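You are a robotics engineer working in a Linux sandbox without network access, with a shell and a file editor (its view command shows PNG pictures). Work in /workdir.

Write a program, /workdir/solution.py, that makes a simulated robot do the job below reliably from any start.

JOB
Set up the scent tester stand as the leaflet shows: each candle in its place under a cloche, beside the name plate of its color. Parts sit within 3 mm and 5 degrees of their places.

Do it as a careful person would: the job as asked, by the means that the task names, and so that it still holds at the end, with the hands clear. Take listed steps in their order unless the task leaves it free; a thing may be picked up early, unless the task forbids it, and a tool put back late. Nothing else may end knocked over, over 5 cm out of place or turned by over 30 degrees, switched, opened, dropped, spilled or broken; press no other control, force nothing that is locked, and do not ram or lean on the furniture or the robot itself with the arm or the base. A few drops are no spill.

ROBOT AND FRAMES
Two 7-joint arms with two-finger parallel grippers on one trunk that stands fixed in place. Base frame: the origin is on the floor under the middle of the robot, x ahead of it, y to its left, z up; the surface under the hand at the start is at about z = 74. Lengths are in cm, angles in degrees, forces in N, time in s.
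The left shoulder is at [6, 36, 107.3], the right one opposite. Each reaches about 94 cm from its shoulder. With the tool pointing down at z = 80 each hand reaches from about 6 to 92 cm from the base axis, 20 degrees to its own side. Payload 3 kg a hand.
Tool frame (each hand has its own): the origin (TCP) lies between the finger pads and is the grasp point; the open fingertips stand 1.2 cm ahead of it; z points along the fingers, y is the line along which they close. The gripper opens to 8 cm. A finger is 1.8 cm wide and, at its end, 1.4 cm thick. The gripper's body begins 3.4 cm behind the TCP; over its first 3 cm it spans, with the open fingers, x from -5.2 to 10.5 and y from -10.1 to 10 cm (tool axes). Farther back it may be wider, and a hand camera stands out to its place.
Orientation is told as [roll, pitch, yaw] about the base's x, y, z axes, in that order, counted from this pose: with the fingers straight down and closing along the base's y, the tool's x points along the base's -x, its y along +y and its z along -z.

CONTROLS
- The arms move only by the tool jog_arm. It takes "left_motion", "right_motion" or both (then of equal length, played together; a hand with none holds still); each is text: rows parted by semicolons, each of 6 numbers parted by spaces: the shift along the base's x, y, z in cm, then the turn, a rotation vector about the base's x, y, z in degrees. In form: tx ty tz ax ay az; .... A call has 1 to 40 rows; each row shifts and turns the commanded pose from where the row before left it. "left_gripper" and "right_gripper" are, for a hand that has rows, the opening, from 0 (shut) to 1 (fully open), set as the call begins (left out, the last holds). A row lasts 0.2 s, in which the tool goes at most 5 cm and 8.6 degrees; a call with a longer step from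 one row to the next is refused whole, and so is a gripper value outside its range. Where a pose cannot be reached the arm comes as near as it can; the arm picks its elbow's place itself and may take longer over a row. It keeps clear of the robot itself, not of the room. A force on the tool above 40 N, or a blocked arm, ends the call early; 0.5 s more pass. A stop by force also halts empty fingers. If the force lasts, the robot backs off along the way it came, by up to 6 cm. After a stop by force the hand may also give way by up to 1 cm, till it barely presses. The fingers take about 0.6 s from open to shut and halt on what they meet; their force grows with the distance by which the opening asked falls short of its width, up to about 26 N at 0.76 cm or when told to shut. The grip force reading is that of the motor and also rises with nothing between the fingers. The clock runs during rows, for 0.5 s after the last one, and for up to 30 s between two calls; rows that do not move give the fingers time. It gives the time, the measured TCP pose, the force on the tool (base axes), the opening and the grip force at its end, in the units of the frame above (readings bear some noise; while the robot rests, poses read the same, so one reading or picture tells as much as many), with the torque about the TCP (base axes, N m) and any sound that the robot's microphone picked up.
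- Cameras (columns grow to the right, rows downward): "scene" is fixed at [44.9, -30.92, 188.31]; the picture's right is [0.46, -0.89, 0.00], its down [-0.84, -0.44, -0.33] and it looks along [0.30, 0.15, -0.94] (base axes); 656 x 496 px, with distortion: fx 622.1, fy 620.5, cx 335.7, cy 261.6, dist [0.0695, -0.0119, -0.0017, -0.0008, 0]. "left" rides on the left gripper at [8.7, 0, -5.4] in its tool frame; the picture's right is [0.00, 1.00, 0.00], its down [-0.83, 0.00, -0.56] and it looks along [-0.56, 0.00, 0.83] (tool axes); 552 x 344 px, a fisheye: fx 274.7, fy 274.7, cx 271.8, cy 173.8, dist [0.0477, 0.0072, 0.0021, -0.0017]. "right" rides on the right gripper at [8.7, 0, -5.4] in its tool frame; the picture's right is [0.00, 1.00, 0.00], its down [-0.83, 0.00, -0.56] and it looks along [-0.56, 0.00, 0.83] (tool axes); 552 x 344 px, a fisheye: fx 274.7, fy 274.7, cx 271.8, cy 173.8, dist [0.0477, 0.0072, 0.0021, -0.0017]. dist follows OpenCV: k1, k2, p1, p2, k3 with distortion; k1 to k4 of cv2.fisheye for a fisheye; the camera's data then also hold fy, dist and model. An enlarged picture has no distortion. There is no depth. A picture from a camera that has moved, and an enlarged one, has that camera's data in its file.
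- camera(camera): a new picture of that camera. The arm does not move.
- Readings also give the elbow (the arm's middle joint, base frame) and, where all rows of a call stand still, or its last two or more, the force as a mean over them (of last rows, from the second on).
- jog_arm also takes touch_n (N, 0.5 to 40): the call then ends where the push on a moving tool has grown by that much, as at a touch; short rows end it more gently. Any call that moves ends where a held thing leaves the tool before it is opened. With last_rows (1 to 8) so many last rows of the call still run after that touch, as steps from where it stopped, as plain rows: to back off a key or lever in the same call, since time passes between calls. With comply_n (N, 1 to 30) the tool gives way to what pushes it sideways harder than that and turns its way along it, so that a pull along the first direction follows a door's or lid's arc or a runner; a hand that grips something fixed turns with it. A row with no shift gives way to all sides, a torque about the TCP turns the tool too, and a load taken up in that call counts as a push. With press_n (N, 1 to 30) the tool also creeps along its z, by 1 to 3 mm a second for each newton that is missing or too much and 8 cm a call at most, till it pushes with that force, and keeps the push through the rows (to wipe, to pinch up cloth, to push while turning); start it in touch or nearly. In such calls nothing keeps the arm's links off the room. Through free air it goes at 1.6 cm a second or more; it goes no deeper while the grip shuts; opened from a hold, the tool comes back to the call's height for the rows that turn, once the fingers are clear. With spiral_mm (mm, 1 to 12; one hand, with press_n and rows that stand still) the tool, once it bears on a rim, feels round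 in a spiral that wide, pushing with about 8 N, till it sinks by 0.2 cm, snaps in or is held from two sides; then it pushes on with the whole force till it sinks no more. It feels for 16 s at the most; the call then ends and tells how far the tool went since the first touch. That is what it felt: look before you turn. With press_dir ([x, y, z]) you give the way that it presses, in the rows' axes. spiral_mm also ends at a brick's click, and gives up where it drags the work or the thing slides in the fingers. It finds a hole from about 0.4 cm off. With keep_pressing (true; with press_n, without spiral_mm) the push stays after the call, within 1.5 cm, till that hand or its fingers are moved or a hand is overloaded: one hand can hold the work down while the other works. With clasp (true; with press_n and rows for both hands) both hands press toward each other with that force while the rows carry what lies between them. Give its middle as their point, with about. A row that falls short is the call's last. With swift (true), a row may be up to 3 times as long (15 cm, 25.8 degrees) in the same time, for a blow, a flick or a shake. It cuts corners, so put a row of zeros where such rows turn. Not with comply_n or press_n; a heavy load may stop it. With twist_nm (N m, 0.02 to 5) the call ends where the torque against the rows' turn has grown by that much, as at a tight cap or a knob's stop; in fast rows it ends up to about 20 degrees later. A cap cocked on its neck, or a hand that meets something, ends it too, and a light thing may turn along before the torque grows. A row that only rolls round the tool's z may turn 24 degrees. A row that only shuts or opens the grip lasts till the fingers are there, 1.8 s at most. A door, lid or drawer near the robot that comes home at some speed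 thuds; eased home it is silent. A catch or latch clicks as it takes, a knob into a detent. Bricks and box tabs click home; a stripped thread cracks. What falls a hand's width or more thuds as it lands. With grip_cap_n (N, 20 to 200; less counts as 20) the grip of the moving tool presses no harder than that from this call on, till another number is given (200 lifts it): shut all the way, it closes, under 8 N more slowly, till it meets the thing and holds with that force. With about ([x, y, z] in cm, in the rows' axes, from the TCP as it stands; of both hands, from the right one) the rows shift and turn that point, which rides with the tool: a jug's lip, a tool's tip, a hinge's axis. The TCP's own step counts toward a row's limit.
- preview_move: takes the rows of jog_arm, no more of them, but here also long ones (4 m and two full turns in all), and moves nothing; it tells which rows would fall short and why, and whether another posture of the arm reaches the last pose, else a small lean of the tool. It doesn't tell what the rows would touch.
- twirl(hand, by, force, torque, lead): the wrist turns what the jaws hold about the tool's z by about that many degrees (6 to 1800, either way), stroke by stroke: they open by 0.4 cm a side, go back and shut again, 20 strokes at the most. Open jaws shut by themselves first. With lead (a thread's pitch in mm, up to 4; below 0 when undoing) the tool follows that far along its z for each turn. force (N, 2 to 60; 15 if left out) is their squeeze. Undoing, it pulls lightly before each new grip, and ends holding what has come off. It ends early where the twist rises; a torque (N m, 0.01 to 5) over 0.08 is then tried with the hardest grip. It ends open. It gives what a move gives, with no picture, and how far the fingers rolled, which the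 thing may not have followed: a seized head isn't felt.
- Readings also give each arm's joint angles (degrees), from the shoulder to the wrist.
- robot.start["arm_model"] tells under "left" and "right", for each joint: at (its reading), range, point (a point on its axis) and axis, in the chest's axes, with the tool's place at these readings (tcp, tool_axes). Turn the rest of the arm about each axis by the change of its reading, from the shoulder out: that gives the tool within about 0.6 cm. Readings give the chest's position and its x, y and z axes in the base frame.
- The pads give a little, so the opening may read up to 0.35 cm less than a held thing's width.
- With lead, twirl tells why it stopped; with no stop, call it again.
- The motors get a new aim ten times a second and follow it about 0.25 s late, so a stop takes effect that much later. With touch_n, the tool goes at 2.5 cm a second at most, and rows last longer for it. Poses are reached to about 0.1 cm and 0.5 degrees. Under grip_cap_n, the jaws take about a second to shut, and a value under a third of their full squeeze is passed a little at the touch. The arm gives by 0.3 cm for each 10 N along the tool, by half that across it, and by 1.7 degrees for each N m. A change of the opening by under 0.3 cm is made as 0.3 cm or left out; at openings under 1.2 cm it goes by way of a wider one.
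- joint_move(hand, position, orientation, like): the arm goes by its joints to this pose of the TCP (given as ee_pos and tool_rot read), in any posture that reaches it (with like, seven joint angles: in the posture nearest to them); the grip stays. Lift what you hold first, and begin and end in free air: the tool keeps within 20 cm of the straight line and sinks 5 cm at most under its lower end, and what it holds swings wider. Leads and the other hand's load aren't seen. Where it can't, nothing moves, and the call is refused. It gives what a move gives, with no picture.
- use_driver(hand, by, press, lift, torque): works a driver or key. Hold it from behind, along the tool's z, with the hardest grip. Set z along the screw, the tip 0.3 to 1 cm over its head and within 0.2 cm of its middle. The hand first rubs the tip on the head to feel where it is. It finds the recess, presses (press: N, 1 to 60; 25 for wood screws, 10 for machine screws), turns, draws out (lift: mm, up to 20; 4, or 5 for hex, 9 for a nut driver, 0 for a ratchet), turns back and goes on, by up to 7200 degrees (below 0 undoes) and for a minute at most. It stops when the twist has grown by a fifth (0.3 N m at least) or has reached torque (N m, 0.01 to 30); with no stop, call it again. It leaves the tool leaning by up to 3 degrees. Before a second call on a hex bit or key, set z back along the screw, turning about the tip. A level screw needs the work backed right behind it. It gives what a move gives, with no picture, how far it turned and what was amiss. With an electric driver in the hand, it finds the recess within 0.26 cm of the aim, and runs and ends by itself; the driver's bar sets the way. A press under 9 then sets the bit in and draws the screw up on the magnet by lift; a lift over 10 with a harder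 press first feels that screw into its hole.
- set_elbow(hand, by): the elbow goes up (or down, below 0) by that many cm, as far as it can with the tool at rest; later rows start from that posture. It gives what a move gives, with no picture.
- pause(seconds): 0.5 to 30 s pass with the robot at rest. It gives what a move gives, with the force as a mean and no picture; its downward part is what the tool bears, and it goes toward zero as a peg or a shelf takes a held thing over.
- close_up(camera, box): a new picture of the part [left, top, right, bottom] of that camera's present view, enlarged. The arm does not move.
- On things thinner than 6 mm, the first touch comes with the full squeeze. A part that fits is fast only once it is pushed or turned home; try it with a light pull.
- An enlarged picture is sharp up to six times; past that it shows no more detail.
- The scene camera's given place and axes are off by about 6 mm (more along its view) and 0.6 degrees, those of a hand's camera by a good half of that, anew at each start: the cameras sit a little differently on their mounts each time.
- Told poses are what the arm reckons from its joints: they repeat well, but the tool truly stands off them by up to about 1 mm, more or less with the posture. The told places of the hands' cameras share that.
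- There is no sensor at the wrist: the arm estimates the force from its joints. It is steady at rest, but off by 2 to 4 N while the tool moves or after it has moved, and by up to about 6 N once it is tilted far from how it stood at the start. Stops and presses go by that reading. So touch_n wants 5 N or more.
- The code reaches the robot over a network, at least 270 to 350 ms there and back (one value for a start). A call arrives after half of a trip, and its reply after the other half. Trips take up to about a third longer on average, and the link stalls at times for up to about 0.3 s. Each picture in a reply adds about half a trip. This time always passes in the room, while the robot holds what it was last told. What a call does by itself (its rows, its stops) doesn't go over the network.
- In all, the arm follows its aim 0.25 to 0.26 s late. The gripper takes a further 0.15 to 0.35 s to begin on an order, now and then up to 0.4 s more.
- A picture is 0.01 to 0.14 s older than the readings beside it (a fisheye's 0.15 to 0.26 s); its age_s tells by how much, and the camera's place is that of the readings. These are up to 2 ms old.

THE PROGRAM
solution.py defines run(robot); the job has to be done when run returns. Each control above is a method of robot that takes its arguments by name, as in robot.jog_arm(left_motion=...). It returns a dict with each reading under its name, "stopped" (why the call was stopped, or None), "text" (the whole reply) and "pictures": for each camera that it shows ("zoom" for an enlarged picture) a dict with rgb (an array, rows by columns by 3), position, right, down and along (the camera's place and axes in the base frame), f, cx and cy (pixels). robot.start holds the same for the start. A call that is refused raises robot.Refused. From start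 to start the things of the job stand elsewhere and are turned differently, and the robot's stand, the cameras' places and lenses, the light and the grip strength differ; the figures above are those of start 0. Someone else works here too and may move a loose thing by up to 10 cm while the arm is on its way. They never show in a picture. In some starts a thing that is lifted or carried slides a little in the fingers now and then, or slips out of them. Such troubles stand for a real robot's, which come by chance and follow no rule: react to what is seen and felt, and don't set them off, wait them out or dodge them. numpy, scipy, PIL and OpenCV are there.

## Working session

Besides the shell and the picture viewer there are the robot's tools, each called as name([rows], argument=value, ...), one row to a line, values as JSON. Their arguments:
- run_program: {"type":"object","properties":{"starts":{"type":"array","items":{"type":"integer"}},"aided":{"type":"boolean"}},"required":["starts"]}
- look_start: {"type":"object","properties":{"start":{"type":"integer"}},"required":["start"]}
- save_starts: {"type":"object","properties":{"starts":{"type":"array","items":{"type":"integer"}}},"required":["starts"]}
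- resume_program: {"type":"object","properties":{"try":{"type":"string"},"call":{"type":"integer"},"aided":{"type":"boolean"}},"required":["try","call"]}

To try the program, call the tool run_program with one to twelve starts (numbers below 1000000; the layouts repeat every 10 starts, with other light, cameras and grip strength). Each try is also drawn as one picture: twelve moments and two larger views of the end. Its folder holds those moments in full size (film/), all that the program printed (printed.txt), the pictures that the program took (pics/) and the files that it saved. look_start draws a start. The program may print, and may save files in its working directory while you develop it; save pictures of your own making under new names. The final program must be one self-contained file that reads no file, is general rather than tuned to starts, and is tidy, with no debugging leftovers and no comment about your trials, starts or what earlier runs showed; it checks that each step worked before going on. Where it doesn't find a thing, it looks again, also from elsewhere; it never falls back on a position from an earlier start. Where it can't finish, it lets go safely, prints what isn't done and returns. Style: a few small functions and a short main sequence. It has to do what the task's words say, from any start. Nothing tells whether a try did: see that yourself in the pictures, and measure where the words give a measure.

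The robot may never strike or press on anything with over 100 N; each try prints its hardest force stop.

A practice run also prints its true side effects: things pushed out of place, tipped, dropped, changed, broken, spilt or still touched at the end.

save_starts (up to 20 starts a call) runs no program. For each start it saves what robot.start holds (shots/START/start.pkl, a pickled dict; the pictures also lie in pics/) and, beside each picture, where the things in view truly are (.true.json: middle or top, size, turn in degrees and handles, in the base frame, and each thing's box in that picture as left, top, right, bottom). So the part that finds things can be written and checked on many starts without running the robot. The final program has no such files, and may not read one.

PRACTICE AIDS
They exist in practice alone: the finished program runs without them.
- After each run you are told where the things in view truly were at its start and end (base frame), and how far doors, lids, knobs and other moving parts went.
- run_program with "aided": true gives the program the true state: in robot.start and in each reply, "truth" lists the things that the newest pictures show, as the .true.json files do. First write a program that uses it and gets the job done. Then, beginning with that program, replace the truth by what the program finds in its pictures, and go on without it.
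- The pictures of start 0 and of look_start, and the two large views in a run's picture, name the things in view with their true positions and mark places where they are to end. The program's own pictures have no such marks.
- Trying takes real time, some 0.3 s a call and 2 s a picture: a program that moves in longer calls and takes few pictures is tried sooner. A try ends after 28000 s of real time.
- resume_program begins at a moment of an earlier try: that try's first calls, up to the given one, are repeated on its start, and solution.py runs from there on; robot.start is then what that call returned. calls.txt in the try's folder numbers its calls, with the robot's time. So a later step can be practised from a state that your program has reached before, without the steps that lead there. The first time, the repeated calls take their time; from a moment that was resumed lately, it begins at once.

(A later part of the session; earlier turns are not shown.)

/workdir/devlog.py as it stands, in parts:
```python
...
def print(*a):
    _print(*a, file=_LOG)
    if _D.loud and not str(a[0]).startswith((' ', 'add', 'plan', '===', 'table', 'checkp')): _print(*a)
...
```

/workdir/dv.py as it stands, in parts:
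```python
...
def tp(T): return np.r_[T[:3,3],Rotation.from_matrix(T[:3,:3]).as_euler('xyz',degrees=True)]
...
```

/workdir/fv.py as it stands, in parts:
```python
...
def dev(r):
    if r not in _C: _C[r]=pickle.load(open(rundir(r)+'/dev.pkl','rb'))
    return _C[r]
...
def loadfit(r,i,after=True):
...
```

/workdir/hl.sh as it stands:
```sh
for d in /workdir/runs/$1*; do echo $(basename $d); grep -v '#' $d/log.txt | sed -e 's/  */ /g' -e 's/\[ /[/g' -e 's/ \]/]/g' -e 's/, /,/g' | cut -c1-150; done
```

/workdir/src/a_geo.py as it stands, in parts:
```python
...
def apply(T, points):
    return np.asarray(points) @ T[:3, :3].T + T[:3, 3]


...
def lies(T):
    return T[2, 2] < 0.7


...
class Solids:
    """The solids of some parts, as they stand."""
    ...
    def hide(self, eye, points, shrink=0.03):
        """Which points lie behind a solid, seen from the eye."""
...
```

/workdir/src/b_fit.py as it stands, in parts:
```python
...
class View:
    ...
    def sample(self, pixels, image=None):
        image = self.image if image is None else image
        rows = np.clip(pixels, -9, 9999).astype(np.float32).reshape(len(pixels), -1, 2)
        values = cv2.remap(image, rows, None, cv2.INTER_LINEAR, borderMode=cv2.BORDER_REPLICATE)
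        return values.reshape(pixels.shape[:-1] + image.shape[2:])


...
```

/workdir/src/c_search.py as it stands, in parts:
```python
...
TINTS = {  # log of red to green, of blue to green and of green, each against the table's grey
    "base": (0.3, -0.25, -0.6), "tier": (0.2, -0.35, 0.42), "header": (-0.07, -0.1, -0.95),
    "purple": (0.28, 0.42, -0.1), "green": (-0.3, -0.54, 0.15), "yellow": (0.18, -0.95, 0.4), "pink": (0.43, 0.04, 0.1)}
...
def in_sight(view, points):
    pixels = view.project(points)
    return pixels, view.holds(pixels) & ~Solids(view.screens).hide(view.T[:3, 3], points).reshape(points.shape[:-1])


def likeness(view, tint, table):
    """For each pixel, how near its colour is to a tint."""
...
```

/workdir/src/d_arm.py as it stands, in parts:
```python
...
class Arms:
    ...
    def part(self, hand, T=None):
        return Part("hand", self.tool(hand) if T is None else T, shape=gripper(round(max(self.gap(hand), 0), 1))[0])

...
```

```bash
cd /workdir; cat ed.py; cat mock.py mk.sh; for s in 224 226 227; do echo "## $s"; grep -E 'INJECTED|FOUND cloche|SKIP|SOUND|no way|Trying' runs/035_start$s/log.txt | sed -e 's/  */ /g' | awk '/cloche/{f=1} f' | cut -c1-150 | uniq -c | head -32; done
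```

```text
def sub(f,a,b,n=1):
    s=open('/workdir/src/'+f).read(); assert s.count(a)==n,(f,a,s.count(a)); open('/workdir/src/'+f,'w').write(s.replace(a,b))
def span(f,a,z,b):
    """replace from the start of a up to (not including) z"""
    s=open('/workdir/src/'+f).read(); assert s.count(a)==1,(f,a,s.count(a)); i=s.index(a); j=s.index(z,i+1) if z else len(s); open('/workdir/src/'+f,'w').write(s[:i]+b+s[j:])
"""kinematic mock: python mock.py LAYOUT"""
import sys,glob,pickle,time,os
n=int(sys.argv[1]); os.makedirs(f'/tmp/mock{n}',exist_ok=True); os.chdir(f'/tmp/mock{n}')
for f in sorted(glob.glob('/workdir/src/*.py')): exec(compile(open(f).read(),f,'exec'),globals())
start=pickle.load(open(f'/workdir/shots/{n}/start.pkl','rb'))
ck=pickle.load(open(f'/workdir/runs/013_start10{n}/dev.pkl','rb'))['ck'][0]
class Fake:
    Refused=ValueError
    def __init__(s):
        s.start=start; s.r={k:v for k,v in start.items()}; s.T={h:pose(start[h+'_ee_pos'],rot('xyz',start[h+'_tool_rot'])@DOWN) for h in HANDS}; s.b=None
    def jog_arm(s,**a):
        h='left' if 'left_motion' in a else 'right'; b=s.b; worst=(9,None); wa=9
        if h+'_gripper' in a: s.r[h+'_finger_gap']=max(a[h+'_gripper']*8,getattr(s,'width',0) if a[h+'_gripper']==0 else 0)
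        others=[p for p in b.around() if p is not getattr(s,'held',None)]; S=Solids(others); own=[p for p in others for _ in p.shape.solids]
        ob=b.balls(OTHER[h])[::3]
        for row in a[h+'_motion'].split(';'):
            d=np.array(row.split(),float); assert norm(d[:3])<=5 and norm(d[3:])<=8.6,d
            s.T[h]=moved(s.T[h],d); s.r['t']+=.2
            if norm(d)>.3:
                B=arm_balls(h,s.T[h],s.r[h+'_finger_gap']); r=S.room(B); wa=min(wa,apart(B[::3],ob))
                if r.min()<worst[0]: worst=(r.min(),own[r.argmin()].name,s.T[h][:3,3].round(1))
                if not reaches(h,s.T[h],-.1): print('  !unreach',h,bearing(s.T[h]))
        if worst[0]<0: print('  !near',h,worst)
        if wa<1: print('  !arms',h,round(wa,1),s.T[h][:3,3])
        s.r[h+'_ee_pos']=s.T[h][:3,3]; s.r[h+'_tool_rot']=Rotation.from_matrix(s.T[h][:3,:3]@DOWN).as_euler('xyz',degrees=True); s.r['stopped']=None
        return dict(s.r)
F=Fake()
def survey(b):
    b.parts=[Part(k,T,c) for k,c,T in ck['parts']]; b.stand=[b.parts[0]]; b.table=ck['table']; F.b=b
    for p in b.parts: p.T=flat(*p.T[:2,3],b.table+FOOT.get(p.kind,0),yaw_of(p.T))
    b.kit('header')[0].T[0,3]=90.9
Bench.survey=survey
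Bench.look=lambda *a,**k:None
Bench.review=lambda *a,**k:None
Bench.refit=lambda *a,**k:1
Bench.measure=lambda b,part,hand,supports=(),*a,**k:dict.fromkeys([part,*supports],1)
_pick=pick
def pick(b,part,plan,*a):
    F.held=part; F.width=plan.hold.width; return _pick(b,part,plan,*a)
_near=near
exec(open('/workdir/devlog.py').read()); _STOP=99; _RESUME=None; _D.verbose=False
Bench.refit=lambda *a,**k:1
Bench.measure=lambda b,part,hand,supports=(),*a,**k:dict.fromkeys([part,*supports],1)
near=lambda p,g,*a:True if not (a==(0.2,0.35) or a==(1,) or a==(0.3,)) else _near(p,g,*a)
run(F)
def why(part,T,hands=HANDS,holds=None,pitches=(0,10,-10,18,-18,25,-25,30,35),without=()):
    b=F.b; others=b.around(part,*without)+[Part(part.kind,T)]; S=Solids(others); own=[p for p in others for _ in p.shape.solids]
    for hand,hold,pitch in product(hands,holds or HOLDS[part.kind],pitches):
        height = hold.tips + 1.2 * np.cos(np.radians(pitch)) + 0.9 * abs(np.sin(np.radians(pitch)))
        grip, gap = aimed((hold.x, hold.y, height), hold.yaw, pitch), max(hold.width + 0.8, 2); res=[]
        for turn in turns(part):
            P0=T@turn@grip
            if not reaches(hand,P0,.1): continue
            w=[]
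            for i,P in enumerate([above(P0,d) for d in (0,1.5,4,8,12)]):
                B=arm_balls(hand,drawn_in(hand,P),gap); D=S.distances(B[:,:3])-B[:,3]; k,j=np.unravel_index(D.argmin(),D.shape)
                w.append((round(float(D.min()),2),own[k].name,i,apply(inv(P),B[j,:3]).round(1).tolist(),round(float(bearing(P0)[5]))))
            res.append(min(w))
        if res: _print(hand,hold.yaw,hold.tips,pitch,max(res))
if len(sys.argv)>2: b=F.b; base=b.stand[0]; exec(sys.argv[2])
export OMP_NUM_THREADS=1 OPENBLAS_NUM_THREADS=1
printf '%s\n' "$@" | xargs -P2 -I{} sh -c 'timeout 280 python /workdir/mock.py {} > /tmp/mock{}.out 2>&1'
for n in "$@"; do echo "--- $n: $(grep -v checkpoints /tmp/mock$n.out | tail -3) $(grep -o 'cpu=.*' /tmp/mock$n.out)"; done
## 224
      1 Trying again: INJECTED drop of cloche tilt 42.
      1  #743 FOUND cloche [ 73.2 -35.76 73.85 -0.04 -0.04 -89.42] [0.15, 0.26, 0.19, 0.32, 0.3, 0.32, 0.33, 0.5, 0.18, 0.28, 0.29, 0.32, 0.34, 0.33, 0.29, 0.
      1  #775 SOUND ['heard: crash']
      1 Trying again: INJECTED drop of cloche tilt 8.
      1  #812 FOUND cloche [ 63.33 -24.21 79.18 -115.86 0.01 -67.9 ] [0.02, 0.28, 0.02, 0.29, 0.32, 0.31, 0.17, 0.2, 0.23, 0.23, 0.18, 0.23, 0.5, 0.33, 0.33, 
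      1 Trying again: there is no way to move the cloche.
      1  #821 FOUND cloche [ 65.02 -20.57 79.07 -117.69 0.32 -6.7 ] [0.48, 0.03, 0.25, 0.46, 0.04, 0.28, 0.31, 0.32, 0.38, 0.13, 0.21, 0.16, 0.41, 0.27, 0.61,
      1 Trying again: there is no way to move the cloche.
      1  #830 FOUND cloche [ 65.1 -20.82 79.11 -116.38 0.45 -2.76] [0.68, 0.05, 0.3, 0.61, 0.07, 0.31] dT=[ 0.52 3.49 -5.23] dyaw=0.0 tilt=0
      1 Trying again: there is no way to move the cloche.
      1  #839 FOUND cloche [ 65.15 -20.51 79.1 -116.51 0.41 -0.44] [0.69, 0.06, 0.31, 0.71, 0.05, 0.37] dT=[ 0.46 3.8 -5.25] dyaw=0.0 tilt=0
      1 Trying again: there is no way to move the cloche.
      1  #851 FOUND cloche [ 65.09 -20.05 79.11 -116.01 0.33 -0.07] [0.7, 0.06, 0.26, 0.67, 0.06, 0.34] dT=[ 0.39 4.27 -5.21] dyaw=0.0 tilt=0
      1 Trying again: there is no way to move the cloche.
      1  #860 FOUND cloche [ 65.09 -20.08 79.13 -115.56 0.36 -0.56] [0.69, 0.06, 0.29, 0.52, 0.06, 0.32] dT=[ 0.41 4.25 -5.17] dyaw=0.0 tilt=0
      1 Trying again: there is no way to move the cloche.
      1  #872 FOUND cloche [ 65.05 -19.63 79.13 -115.3 0.24 -0.12] [0.63, 0.05, 0.3, 0.59, 0.05, 0.32] dT=[ 0.35 4.71 -5.16] dyaw=0.0 tilt=0
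      1 Trying again: there is no way to move the cloche.
      1 SKIP the cloche could not be moved
## 226
      1 Trying again: INJECTED drop of cloche tilt 8.
      1  #594 FOUND cloche [ 78.21 -8.9 77.57 -115.15 -0.09 -155.63] [0.11, 0.34, 0.11, 0.27, 0.42, 0.18, 0.28, 0.22, 0.3, 0.23, 0.43, 0.32, 0.33, 0.35, 0.32,
      1 Trying again: there is no way to move the cloche.
      1  #631 FOUND cloche [ 78.05 -7.85 77.53 -119.71 0.25 -146.39] [0.3, 0.08, 0.36, 0.3, 0.09, 0.39, 0.3, 0.28, 0.4, 0.35, 0.27, 0.27, 0.29, 0.45, 0.52, 0.
      1 Trying again: there is no way to move the cloche.
      1  #640 FOUND cloche [ 72.47 1.71 79.08 -117.6 -0.06 -3.56] [0.25, 0.11, 0.36, 0.24, 0.11, 0.41, 0.19, 0.38, 0.3, 0.29, 0.26, 0.24, 0.48, 0.45, 0.62, 0.
      1 Trying again: there is no way to move the cloche.
      1  #676 FOUND cloche [ 78.14 -9.25 77.63 -117.45 -0.25 -151.03] [0.3, 0.17, 0.32, 0.3, 0.18, 0.33, 0.32, 0.34, 0.32, 0.29, 0.22, 0.31, 0.31, 0.52, 0.48,
      1 Trying again: there is no way to move the cloche.
      1  #713 FOUND cloche [ 78.14 -8.6 77.63 -115.99 0.05 -153.5 ] [0.3, 0.09, 0.34, 0.29, 0.11, 0.32, 0.34, 0.3, 0.38, 0.32, 0.2, 0.24, 0.28, 0.28, 0.51, 0.
      1 Trying again: there is no way to move the cloche.
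      1  #750 FOUND cloche [ 64.77 -6.74 79.12 -116.62 0.33 -0.9 ] [0.24, 0.1, 0.31, 0.28, 0.09, 0.33, 0.31, 0.32, 0.37, 0.34, 0.29, 0.27, 0.43, 0.44, 0.42, 0
      1 Trying again: there is no way to move the cloche.
      1  #787 FOUND cloche [ 78.28 -9.27 77.48 -119.25 -0.51 -149.03] [0.53, 0.08, 0.35, 0.44, 0.11, 0.41, 0.32, 0.31, 0.37, 0.37, 0.19, 0.26, 0.29, 0.34, 0.4
      1 Trying again: there is no way to move the cloche.
      1 SKIP the cloche could not be moved
      1 Trying again: INJECTED drop of cloche tilt -42.
      1  #860 FOUND cloche [ 78.21 -9.84 77.59 -115.46 -0.16 -157.05] [0.2, 0.36, 0.23, 0.35, 0.32, 0.18, 0.51, 0.33, 0.27, 0.27, 0.38, 0.3, 0.31, 0.17, 0.49,
      1 Trying again: there is no way to move the cloche.
      1  #869 FOUND cloche [ 69.31 -2.04 75.5 0.01 -0. -89.91] [0.25, 0.2, 0.33, 0.23, 0.22, 0.34, 0.21, 0.32, 0.41, 0.33, 0.23, 0.22, 0.2, 0.27, 0.56, 0.35, 
      1 Trying again: there is no way to move the cloche.
      1  #878 FOUND cloche [ 64.78 0.13 75.51 -0.02 0. -90.17] [0.38, 0.19, 0.33, 0.42, 0.24, 0.3, 0.28, 0.27, 0.42, 0.35, 0.3, 0.23, 0.33, 0.61, 0.4, 0.55, 0
      1 Trying again: there is no way to move the cloche.
      1  #887 FOUND cloche [ 64.75 -0.75 79.04 -117.56 -0.53 -175.12] [0.46, 0.27, 0.29, 0.35, 0.41, 0.29, 0.41, 0.38, 0.26, 0.25, 0.45, 0.39, 0.44, 0.75, 0.3
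      1 Trying again: there is no way to move the cloche.
      1  #896 FOUND cloche [ 64.8 -0.98 79.01 -117.04 -0.49 -175.82] [0.64, 0.28, 0.21, 0.64, 0.28, 0.31] dT=[ 1.1 13.54 -5.36] dyaw=0.0 tilt=0
      1 Trying again: there is no way to move the cloche.
      1  #905 FOUND cloche [ 64.8 -1.13 78.98 -116.62 -0.44 -175.99] [0.68, 0.14, 0.24, 0.72, 0.11, 0.24] dT=[ 1.09 13.37 -5.37] dyaw=0.0 tilt=0
      1 Trying again: there is no way to move the cloche.
      1  #914 FOUND cloche [ 64.79 -1.5 78.94 -116.16 -0.44 -176.37] [0.59, 0.26, 0.27, 0.58, 0.26, 0.31] dT=[ 1.06 12.99 -5.39] dyaw=0.0 tilt=0
      1 Trying again: there is no way to move the cloche.
      1 SKIP the cloche could not be moved
## 227
      1 Trying again: INJECTED drop of cloche tilt -42.
      1  #598 FOUND cloche [ 80.3 -38.05 77.39 -119.79 -0.67 92.89] [0.24, 0.3, 0.24, 0.31, 0.38, 0.6, 0.33, 0.27, 0.31, 0.19, 0.74, 0.53] dT=[ 0.08 0.13 -0.3
      1 Trying again: there is no way to move the cloche.
      1  #607 FOUND cloche [ 80.18 -38.2 77.85 -122.04 0.59 90.04] [0.58, 0.2, 0.16, 0.64, 0.23, 0.13, 0.72, 0.55] dT=[0.03 0.09 0.03] dyaw=0.0 tilt=120
      1 Trying again: there is no way to move the cloche.
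      1  #616 FOUND cloche [ 80.13 -38.21 78.12 -122.56 0.53 90.18] [0.61, 0.2, 0.23, 0.63, 0.24, 0.25, 0.74, 0.54] dT=[-0.01 0.07 0.28] dyaw=0.0 tilt=120
      1 Trying again: there is no way to move the cloche.
      1  #628 FOUND cloche [ 80.09 -38.2 78.29 -122.87 0.78 90.12] [0.64, 0.19, 0.23, 0.65, 0.2, 0.23, 0.73, 0.56] dT=[-0.04 0.07 0.43] dyaw=0.0 tilt=120
      1 Trying again: there is no way to move the cloche.
      1  #637 FOUND cloche [ 80.26 -38.15 77.94 -119.21 1.74 90.13] [0.18, 0.25, 0.2, 0.25, 0.38, 0.35, 0.33, 0.38, 0.19, 0.58, 0.17, 0.22, 0.3, 0.47, 0.47, 0
      1  #660 FOUND cloche [ 58.99 -70.54 77.6 -119.15 0.23 -177.4 ] [0.62, 0.18, 0.62, 0.63, 0.18, 0.63] dT=[ 0.13 0.13 -0.09] dyaw=0.0 tilt=120
      1 Trying again: the cloche is not in the fingers.
      1  #700 FOUND cloche [ 58.83 -69.82 77.72 -117.76 0.07 -177.99] [0.53, 0.27, 0.54, 0.25, 0.39, 0.21, 0.53, 0.18, 0.34, 0.3, 0.33, 0.28, 0.4, 0.19, 0.55,
      1 Trying again: the cloche is not in the fingers.
      1  #715 FOUND cloche [ 61.48 -81.84 77.7 -119.52 0.7 8.84] [0.12, 0.14, 0.14, 0.14, 0.42, 0.26, 0.61, 0.32, 0.39, 0.28, 0.4, 0.3] dT=[-0.08 0.15 0.1 ] d
      1  #760 FOUND cloche [ 59.02 -71.1 73.94 0.05 -0.1 -89.47] [0.26, 0.18, 0.26, 0.26, 0.17, 0.26, 0.53, 0.2, 0.34, 0.22, 0.32, 0.29, 0.41, 0.3, 0.51, 0.18
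      1 Trying again: INJECTED drop of cloche tilt 8.
      1  #808 FOUND cloche [ 55.18 -41.01 77.59 -121.28 0.12 -107.2 ] [0.07, 0.33, 0.08, 0.36, 0.3, 0.37, 0.38, 0.23, 0.54, 0.25, 0.31, 0.29, 0.33, 0.37, 0.32
      1  #830 FOUND cloche [ 59.18 -61.82 77.5 -116.95 -0.05 178.69] [0.6, 0.11, 0.6, 0.59, 0.11, 0.59]
      1  #878 FOUND cloche [ 58.99 -66.73 73.93 0.08 -0.01 -89.57] [0.32, 0.18, 0.32, 0.31, 0.18, 0.31, 0.51, 0.18, 0.33, 0.21, 0.3, 0.36, 0.34, 0.31, 0.34, 0
      1 Trying again: the cloche does not go home.
      1  #954 FOUND cloche [ 70.18 -27.17 84.5 -0.01 -0.12 14.03] [0.56, 0.56, 0.56, 0.58, 0.58, 0.47] dT=[ 8.08 -0.67 4.85] dyaw=0.0 tilt=0
      1 Trying again: the cloche is not where it was.
      1  #968 FOUND cloche [ 58.78 -67.24 73.87 0.37 -5.09 -90.47] [0.32, 0.53, 0.31, 0.33, 0.62, 0.35]
```

```bash
cd /workdir; for s in 223 224 227 229; do echo "## $s"; grep -E 'INJECTED drop of .* plate|FOUND .* plate|SKIP.*plate|Trying.*plate' runs/035_start$s/log.txt | sed -E 's/ +/ /g; s/\] \[[0-9., ]*\]/]/' | cut -c1-150 | awk '{k=$2 $3 $4; if (++n[k]<=2) print}' ; done
```

```text
## 223
Trying again: INJECTED drop of green plate tilt 3.
 #241 FOUND green plate [ 84.74 5.44 74.48 0.19 -0.07 -90.61] dT=[ 0.03 0.04 -0.12] dyaw=-0.6 tilt=8
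Trying again: INJECTED drop of purple plate tilt 6.
 #284 FOUND purple plate [ 73.49 5.94 74.01 -90.04 1.75 -87.22] dT=[ 0.08 -0.17 -0.09] dyaw=-0.2 tilt=90
Trying again: there is no way to move the purple plate.
 #320 FOUND purple plate [ 73.49 5.95 74.02 -89.28 1.82 -87.04] dT=[ 0.08 -0.15 -0.06] dyaw=-0.0 tilt=90
Trying again: there is no way to move the purple plate.
SKIP the purple plate could not be moved
## 224
Trying again: INJECTED drop of purple plate tilt 8.
 #263 FOUND purple plate [ 80.62 6.29 74.48 -0.08 -0.25 -71.98] dT=[ 0.32 0.2 -1.02] dyaw=9.0 tilt=31
 #321 FOUND purple plate [ 73.75 8.49 73.97 -87.64 0.49 -90.1 ] dT=[-0.05 -0.02 -0.05] dyaw=-0.1 tilt=90
Trying again: there is no way to move the purple plate.
Trying again: there is no way to move the purple plate.
SKIP the purple plate could not be moved
Trying again: INJECTED drop of pink plate tilt 5.
 #529 FOUND pink plate [ 86.12 13.86 74.03 -90.45 -0.06 -73.71]
 #552 FOUND pink plate [ 76.96 22.21 74.03 -89.58 0.73 0.2 ]
## 227
Trying again: INJECTED drop of green plate tilt 5.
 #228 FOUND green plate [ 80.1 -1.71 75.39 -88.81 1.08 -87.7 ] dT=[ 0.09 -0.03 -0.07] dyaw=0.3 tilt=90
Trying again: there is no way to move the green plate.
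 #237 FOUND green plate [ 80.09 -1.49 75.4 -89.72 0.19 -88.36] dT=[ 0.09 0.16 -0.09] dyaw=-0.4 tilt=90
Trying again: there is no way to move the green plate.
SKIP the green plate could not be moved
Trying again: INJECTED drop of yellow plate tilt 2.
 #347 FOUND yellow plate [ 79.59 7.06 75.48 -85.13 0.47 -90.03] dT=[-0.02 0.06 0.15] dyaw=-0.0 tilt=90
 #373 FOUND yellow plate [ 77.2 16.95 74.21 -89.58 0.04 0.17] dT=[-0. 0.05 0.13] dyaw=0.2 tilt=90
Trying again: the yellow plate does not sit right.
## 229
Trying again: INJECTED drop of green plate tilt 3.
 #238 FOUND green plate [ 84.64 5.59 73.75 11.62 -0.34 -90.45] dT=[-2.96 -1.29 0.81] dyaw=-0.5 tilt=113
Trying again: the green plate is not where it was.
 #277 FOUND green plate [ 84.65 5.62 73.74 11.71 -0.33 -91. ] dT=[-2.95 -1.26 0.8 ] dyaw=-1.0 tilt=113
Trying again: the fingers missed the green plate.
Trying again: there is no way to move the green plate.
Trying again: there is no way to move the green plate.
Trying again: the fingers missed the green plate.
SKIP the green plate could not be moved
Trying again: INJECTED drop of purple plate tilt 0.
 #589 FOUND purple plate [ 81.79 5.43 75.38 -91.12 -0.3 101.56] dT=[ 0.03 -0.07 -0.16] dyaw=-0.4 tilt=90
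 #635 FOUND purple plate [ 77.13 21.35 73.87 -89.74 1.18 0.12] dT=[ 0.13 -0.05 -0.22] dyaw=0.1 tilt=90
```

```bash
cd /workdir; cat fv.py; cat t12.py; grep -E 'FOUND green plate' runs/035_start229/log.txt | head -3 | sed -E 's/ +/ /g'
```

```text
"""fv.py RUN fitindex... : draws fits (after); library: loadfit(run,i)"""
from dv import *
def rundir(r): return sorted(glob.glob(f'/workdir/runs/{r}*'))[0]
_C={}
def dev(r):
    if r not in _C: _C[r]=pickle.load(open(rundir(r)+'/dev.pkl','rb'))
    return _C[r]
def unl(p): return Part(p[0],p[2].copy(),p[1],Shape(p[3]) if p[3] is not None else None)
def picfile(r,call):
    calls=[int(l.split()[0]) for l in open(rundir(r)+'/calls.txt') if l.split()[0].isdigit() and l.split()[-1] in ('camera','close_up')]
    fs=sorted(glob.glob(rundir(r)+'/pics/*.png'),key=lambda f:int(f.split('/')[-1].split('_')[0]))
    return fs[calls.index(call)-len(calls)]
def loadfit(r,i,after=True):
    f=dev(r)['fits'][i]; V=[]
    for k,(h,lens,T,scr) in enumerate(f['views']):
        fn=picfile(r,lens['call'])
        v=View(h,dict(lens,rgb=cv2.imread(fn)[:,:,::-1].copy()),screens=[unl(p) for p in scr]); v.T=(f['vafter'][k] if after else T).copy(); V.append(v)
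    P=[unl(p) for p in f['parts']]
    if after:
        for p,T in zip(P,f['after']): p.T=T.copy()
    fr=[([P[j] if t=='p' else V[j] for t,j in x[0]],*x[1:]) for x in f['freedoms']]
    return fr,P,V,[unl(p) for p in f['others']],f['reach']
def crop(v,P,O,size=520,margin=25,gain=1.4):
    px=v.project(P[0].points()); H,W=v.image.shape[:2]
    lo=np.clip(px.min(0)-margin,0,[W-40,H-40]).astype(int); hi=np.clip(px.max(0)+margin,lo+40,[W,H]).astype(int)
    k=max(1,int(size*1.0/max(hi-lo)+.5)); im=draw(v,P,O,k,gain,[*lo,*hi]); s=size/max(im.shape[:2])
    im=cv2.resize(im,None,fx=s,fy=s,interpolation=cv2.INTER_AREA); out=np.zeros((size,size,3),np.uint8); out[:im.shape[0],:im.shape[1]]=im[:size,:size]; return out
if __name__=='__main__':
    ims=[]
    for i in sys.argv[2:]:
        fr,P,V,O,_=loadfit(sys.argv[1],int(i))
        ims+=[crop(v,P,O) for v in V]
    vt.sheet(ims,min(len(ims),3 if len(ims)!=4 else 2),'/workdir/tmp/a.png')
exec(open('/workdir/t9.py').read().split('def trial')[0])
y0=base.T[1,3]; part=S0[17]; b.stand[:]=S0[:17]; b.parts.remove(S0[18]); res=[]
while len(res)<14:
    T=flat(rng.uniform(58,86),y0+rng.uniform(-55,-18),b.table,rng.uniform(0,360))@LYING['cloche']
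    if Solids(b.around(part)[1:]).distance(part.points(T)).min()<0: continue
    part.T=T; t0=time.process_time(); ways=takes(b,part,T); up=free_places(b,part,np.eye(4))[:5]; r='NOTAKE' if not ways else 'NONE'
    for k,place in enumerate([*up,*free_places(b,part,LYING['cloche'])][:40]):
        pl=plan_move(b,part,ways,place)
        if pl and plan_move(b,part,takes(b,part,place),up[0]): r=f'{k} {pl.hand} {pl.cost:.1f} {bearing(T@pl.start@pl.grip)[3:].round()} {bearing(place@pl.end@pl.grip)[3:].round()}'; break
    res.append(r); _print(T[:2,3].round(),round(yaw_of(T)),r,f'{time.process_time()-t0:.0f}s')
 #238 FOUND green plate [ 84.64 5.59 73.75 11.62 -0.34 -90.45] [0.33, 0.39, 0.52, 0.42, 0.28, 0.39, 0.44, 0.43, 0.42, 0.25, 0.4, 0.4, 0.4, 0.27, 0.41, 0.49, 0.45, 0.42, 0.4, 0.39, 0.4, 0.43, 0.26, 0.28, 0.58, 0.62, 0.59, 0.55] dT=[-2.96 -1.29 0.81] dyaw=-0.5 tilt=113
 #277 FOUND green plate [ 84.65 5.62 73.74 11.71 -0.33 -91. ] [0.5, 0.32, 0.43, 0.5, 0.49, 0.47, 0.28, 0.4, 0.45, 0.43, 0.42, 0.24, 0.38, 0.42, 0.38, 0.25, 0.31, 0.32, 0.35, 0.31, 0.26, 0.4, 0.41, 0.4, 0.26, 0.27, 0.58, 0.61, 0.61, 0.55] dT=[-2.95 -1.26 0.8 ] dyaw=-1.0 tilt=113
 #322 FOUND green plate [ 85.86 6.63 74.18 -97.69 0.1 -89.1 ] [0.49, 0.49, 0.37, 0.48, 0.48, 0.48, 0.29, 0.39, 0.48, 0.41, 0.42, 0.27, 0.38, 0.41, 0.39, 0.26, 0.41, 0.45, 0.43, 0.51, 0.31, 0.38, 0.4, 0.41, 0.27, 0.3, 0.57, 0.62, 0.61, 0.56] dT=[ 0.64 -0.24 -0.99] dyaw=0.9 tilt=113
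```

```bash
cd /workdir; cat > t14.py <<'E'
from fv import *
def tinted(part,V,O):
    pts=apply(part.T,[(x,0,z) for x in (-1.6,-.8,0,.8,1.6) for z in (0.9,1.5,3.7)]); out=[]
    for v in V:
        px,shown=in_sight(v,pts); shown&=~Solids(O).hide(v.T[:3,3],pts)
        out+=list(v.sample(px,likeness(v,TINTS[part.colour],73.92))[:,][shown])
    return np.mean(out) if out else 0,len(out)
for r in sys.argv[1:]:
    print('##',r); last=None; k=0
    for i,f in enumerate(dev(r)['fits']):
        if len(f['parts'])==1 and f['parts'][0][0]=='plate' and len(f['views'])>=3 and f['share'][0]>.42 and f['n']>100:
            key=(f['parts'][0][1],tuple(np.round(apply(f['after'][0],[0,0,2])/1.5)),lies(f['after'][0]))
            if key==last: continue
            last=key; k+=1
            if k>14: break
            fr,P,V,O,_=loadfit(r,i); t=tinted(P[0],V,O)
            print(f['n'],P[0].colour,apply(P[0].T,[0,0,2]).round(1),tp(P[0].T)[3:].round(),f"sh {f['share'][0]:.2f} tint {t[0]:.2f} n {t[1]}")
E
python t14.py 035_start229 035_start224 035_start227 033_start211
```

```text
## 035_start229
211 green [84.2  5.6 75.7] [ 12.  -0. -90.] sh 0.52 tint 0.00 n 40
211 green [87.   6.7 74. ] [-90.  -1.  90.] sh 0.44 tint 0.31 n 40
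220 green [87.   6.8 73.9] [-91.   1.  89.] sh 0.49 tint 0.37 n 60
220 green [86.7  6.7 74.2] [ -87.   -1. -180.] sh 0.45 tint 0.48 n 50
220 green [86.2  6.8 75. ] [-94.  -0. -90.] sh 0.43 tint 0.11 n 90
250 green [84.2  5.6 75.7] [ 12.  -0. -91.] sh 0.50 tint 0.00 n 40
250 green [ 64.  -16.9  80.7] [  1.   0. -92.] sh 0.43 tint 0.00 n 32
250 green [84.3  5.6 75.6] [ 12.  -1. -91.] sh 0.50 tint 0.00 n 40
250 green [84.2  5.7 75.8] [ 12.   0. -91.] sh 0.49 tint 0.00 n 40
250 green [ 64.  -16.9  80.7] [ -3.  -2. -91.] sh 0.47 tint 0.00 n 33
250 green [87.   6.7 74. ] [-90.  -2.  91.] sh 0.45 tint 0.31 n 40
250 green [86.3  6.8 75.2] [ -89.  -12. -177.] sh 0.42 tint 0.33 n 60
292 green [84.3  5.6 75.7] [ 12.  -0. -91.] sh 0.49 tint 0.00 n 40
292 green [ 64.  -17.2  80.6] [ -4.  -1. -89.] sh 0.48 tint 0.00 n 21
## 035_start224
245 purple [80.6  6.3 76.5] [ -0.  -0. -72.] sh 0.42 tint 0.35 n 90
294 purple [ 64.1 -11.   80.8] [ -0.   0. -89.] sh 0.52 tint 0.00 n 60
294 purple [75.8  8.5 74. ] [-92.  -1.  90.] sh 0.43 tint 0.31 n 60
294 purple [75.7  8.5 74.1] [-88.   0. -90.] sh 0.67 tint 0.87 n 60
303 purple [75.8  8.4 74.1] [-91.   3.   0.] sh 0.43 tint 0.46 n 90
321 purple [77.7  8.5 74.2] [-94.   1.  90.] sh 0.58 tint 0.00 n 25
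321 purple [75.7  8.5 74.2] [ -90.   -3. -179.] sh 0.49 tint 0.38 n 75
321 purple [75.8  8.5 74.1] [-90.  -1. -91.] sh 0.55 tint 0.67 n 74
330 purple [75.7  8.4 74. ] [-87.   2. -90.] sh 0.67 tint 0.89 n 60
330 purple [ 64.1 -10.8  80.9] [ -0.   0. -89.] sh 0.46 tint 0.00 n 30
330 purple [75.7  8.4 74. ] [-87.   2. -90.] sh 0.67 tint 0.89 n 60
330 purple [ 64.1 -11.2  80.7] [ -3.  -2. -87.] sh 0.50 tint 0.00 n 22
330 purple [75.7  8.4 74. ] [-93.  -2.  90.] sh 0.46 tint 0.32 n 60
339 purple [75.9  8.4 74.1] [-92.   2.   0.] sh 0.43 tint 0.46 n 90
## 035_start227
201 green [ 64.  -20.8  80.8] [  0.   0. -91.] sh 0.46 tint 0.00 n 33
201 green [82.3 -1.5 75.5] [-93.  -2.   2.] sh 0.44 tint 0.33 n 52
201 green [81.4 -1.6 75.5] [ -85.    3. -176.] sh 0.44 tint 0.24 n 44
201 green [82.1 -1.6 75.4] [-89.   1. -88.] sh 0.65 tint 0.67 n 51
237 green [ 64.1 -21.9  80.9] [  0.   0. -88.] sh 0.49 tint 0.00 n 30
237 green [82.1 -1.4 75.4] [-90.  -0. -88.] sh 0.69 tint 0.78 n 52
237 green [ 64.1 -22.2  80.7] [ -1.   3. -88.] sh 0.45 tint 0.00 n 24
246 green [82.1 -1.4 75.4] [-90.  -0. -89.] sh 0.68 tint 0.76 n 54
246 green [ 64.1 -21.9  80.9] [  0.   0. -89.] sh 0.46 tint 0.00 n 30
246 green [82.1 -1.4 75.5] [-90.  -1. -89.] sh 0.68 tint 0.76 n 54
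246 green [ 64.1 -21.9  80.9] [ -0.  -0. -89.] sh 0.48 tint 0.00 n 30
255 green [82.1 -1.4 75.4] [-90.  -1. -89.] sh 0.69 tint 0.76 n 54
255 green [ 64.1 -21.8  80.9] [  0.   0. -89.] sh 0.51 tint 0.00 n 30
255 green [82.1 -1.4 75.4] [-90.  -1. -89.] sh 0.69 tint 0.76 n 54
## 033_start211
411 yellow [69.4 -7.4 97.6] [ -3.  -1. -92.] sh 0.45 tint 0.00 n 60
```

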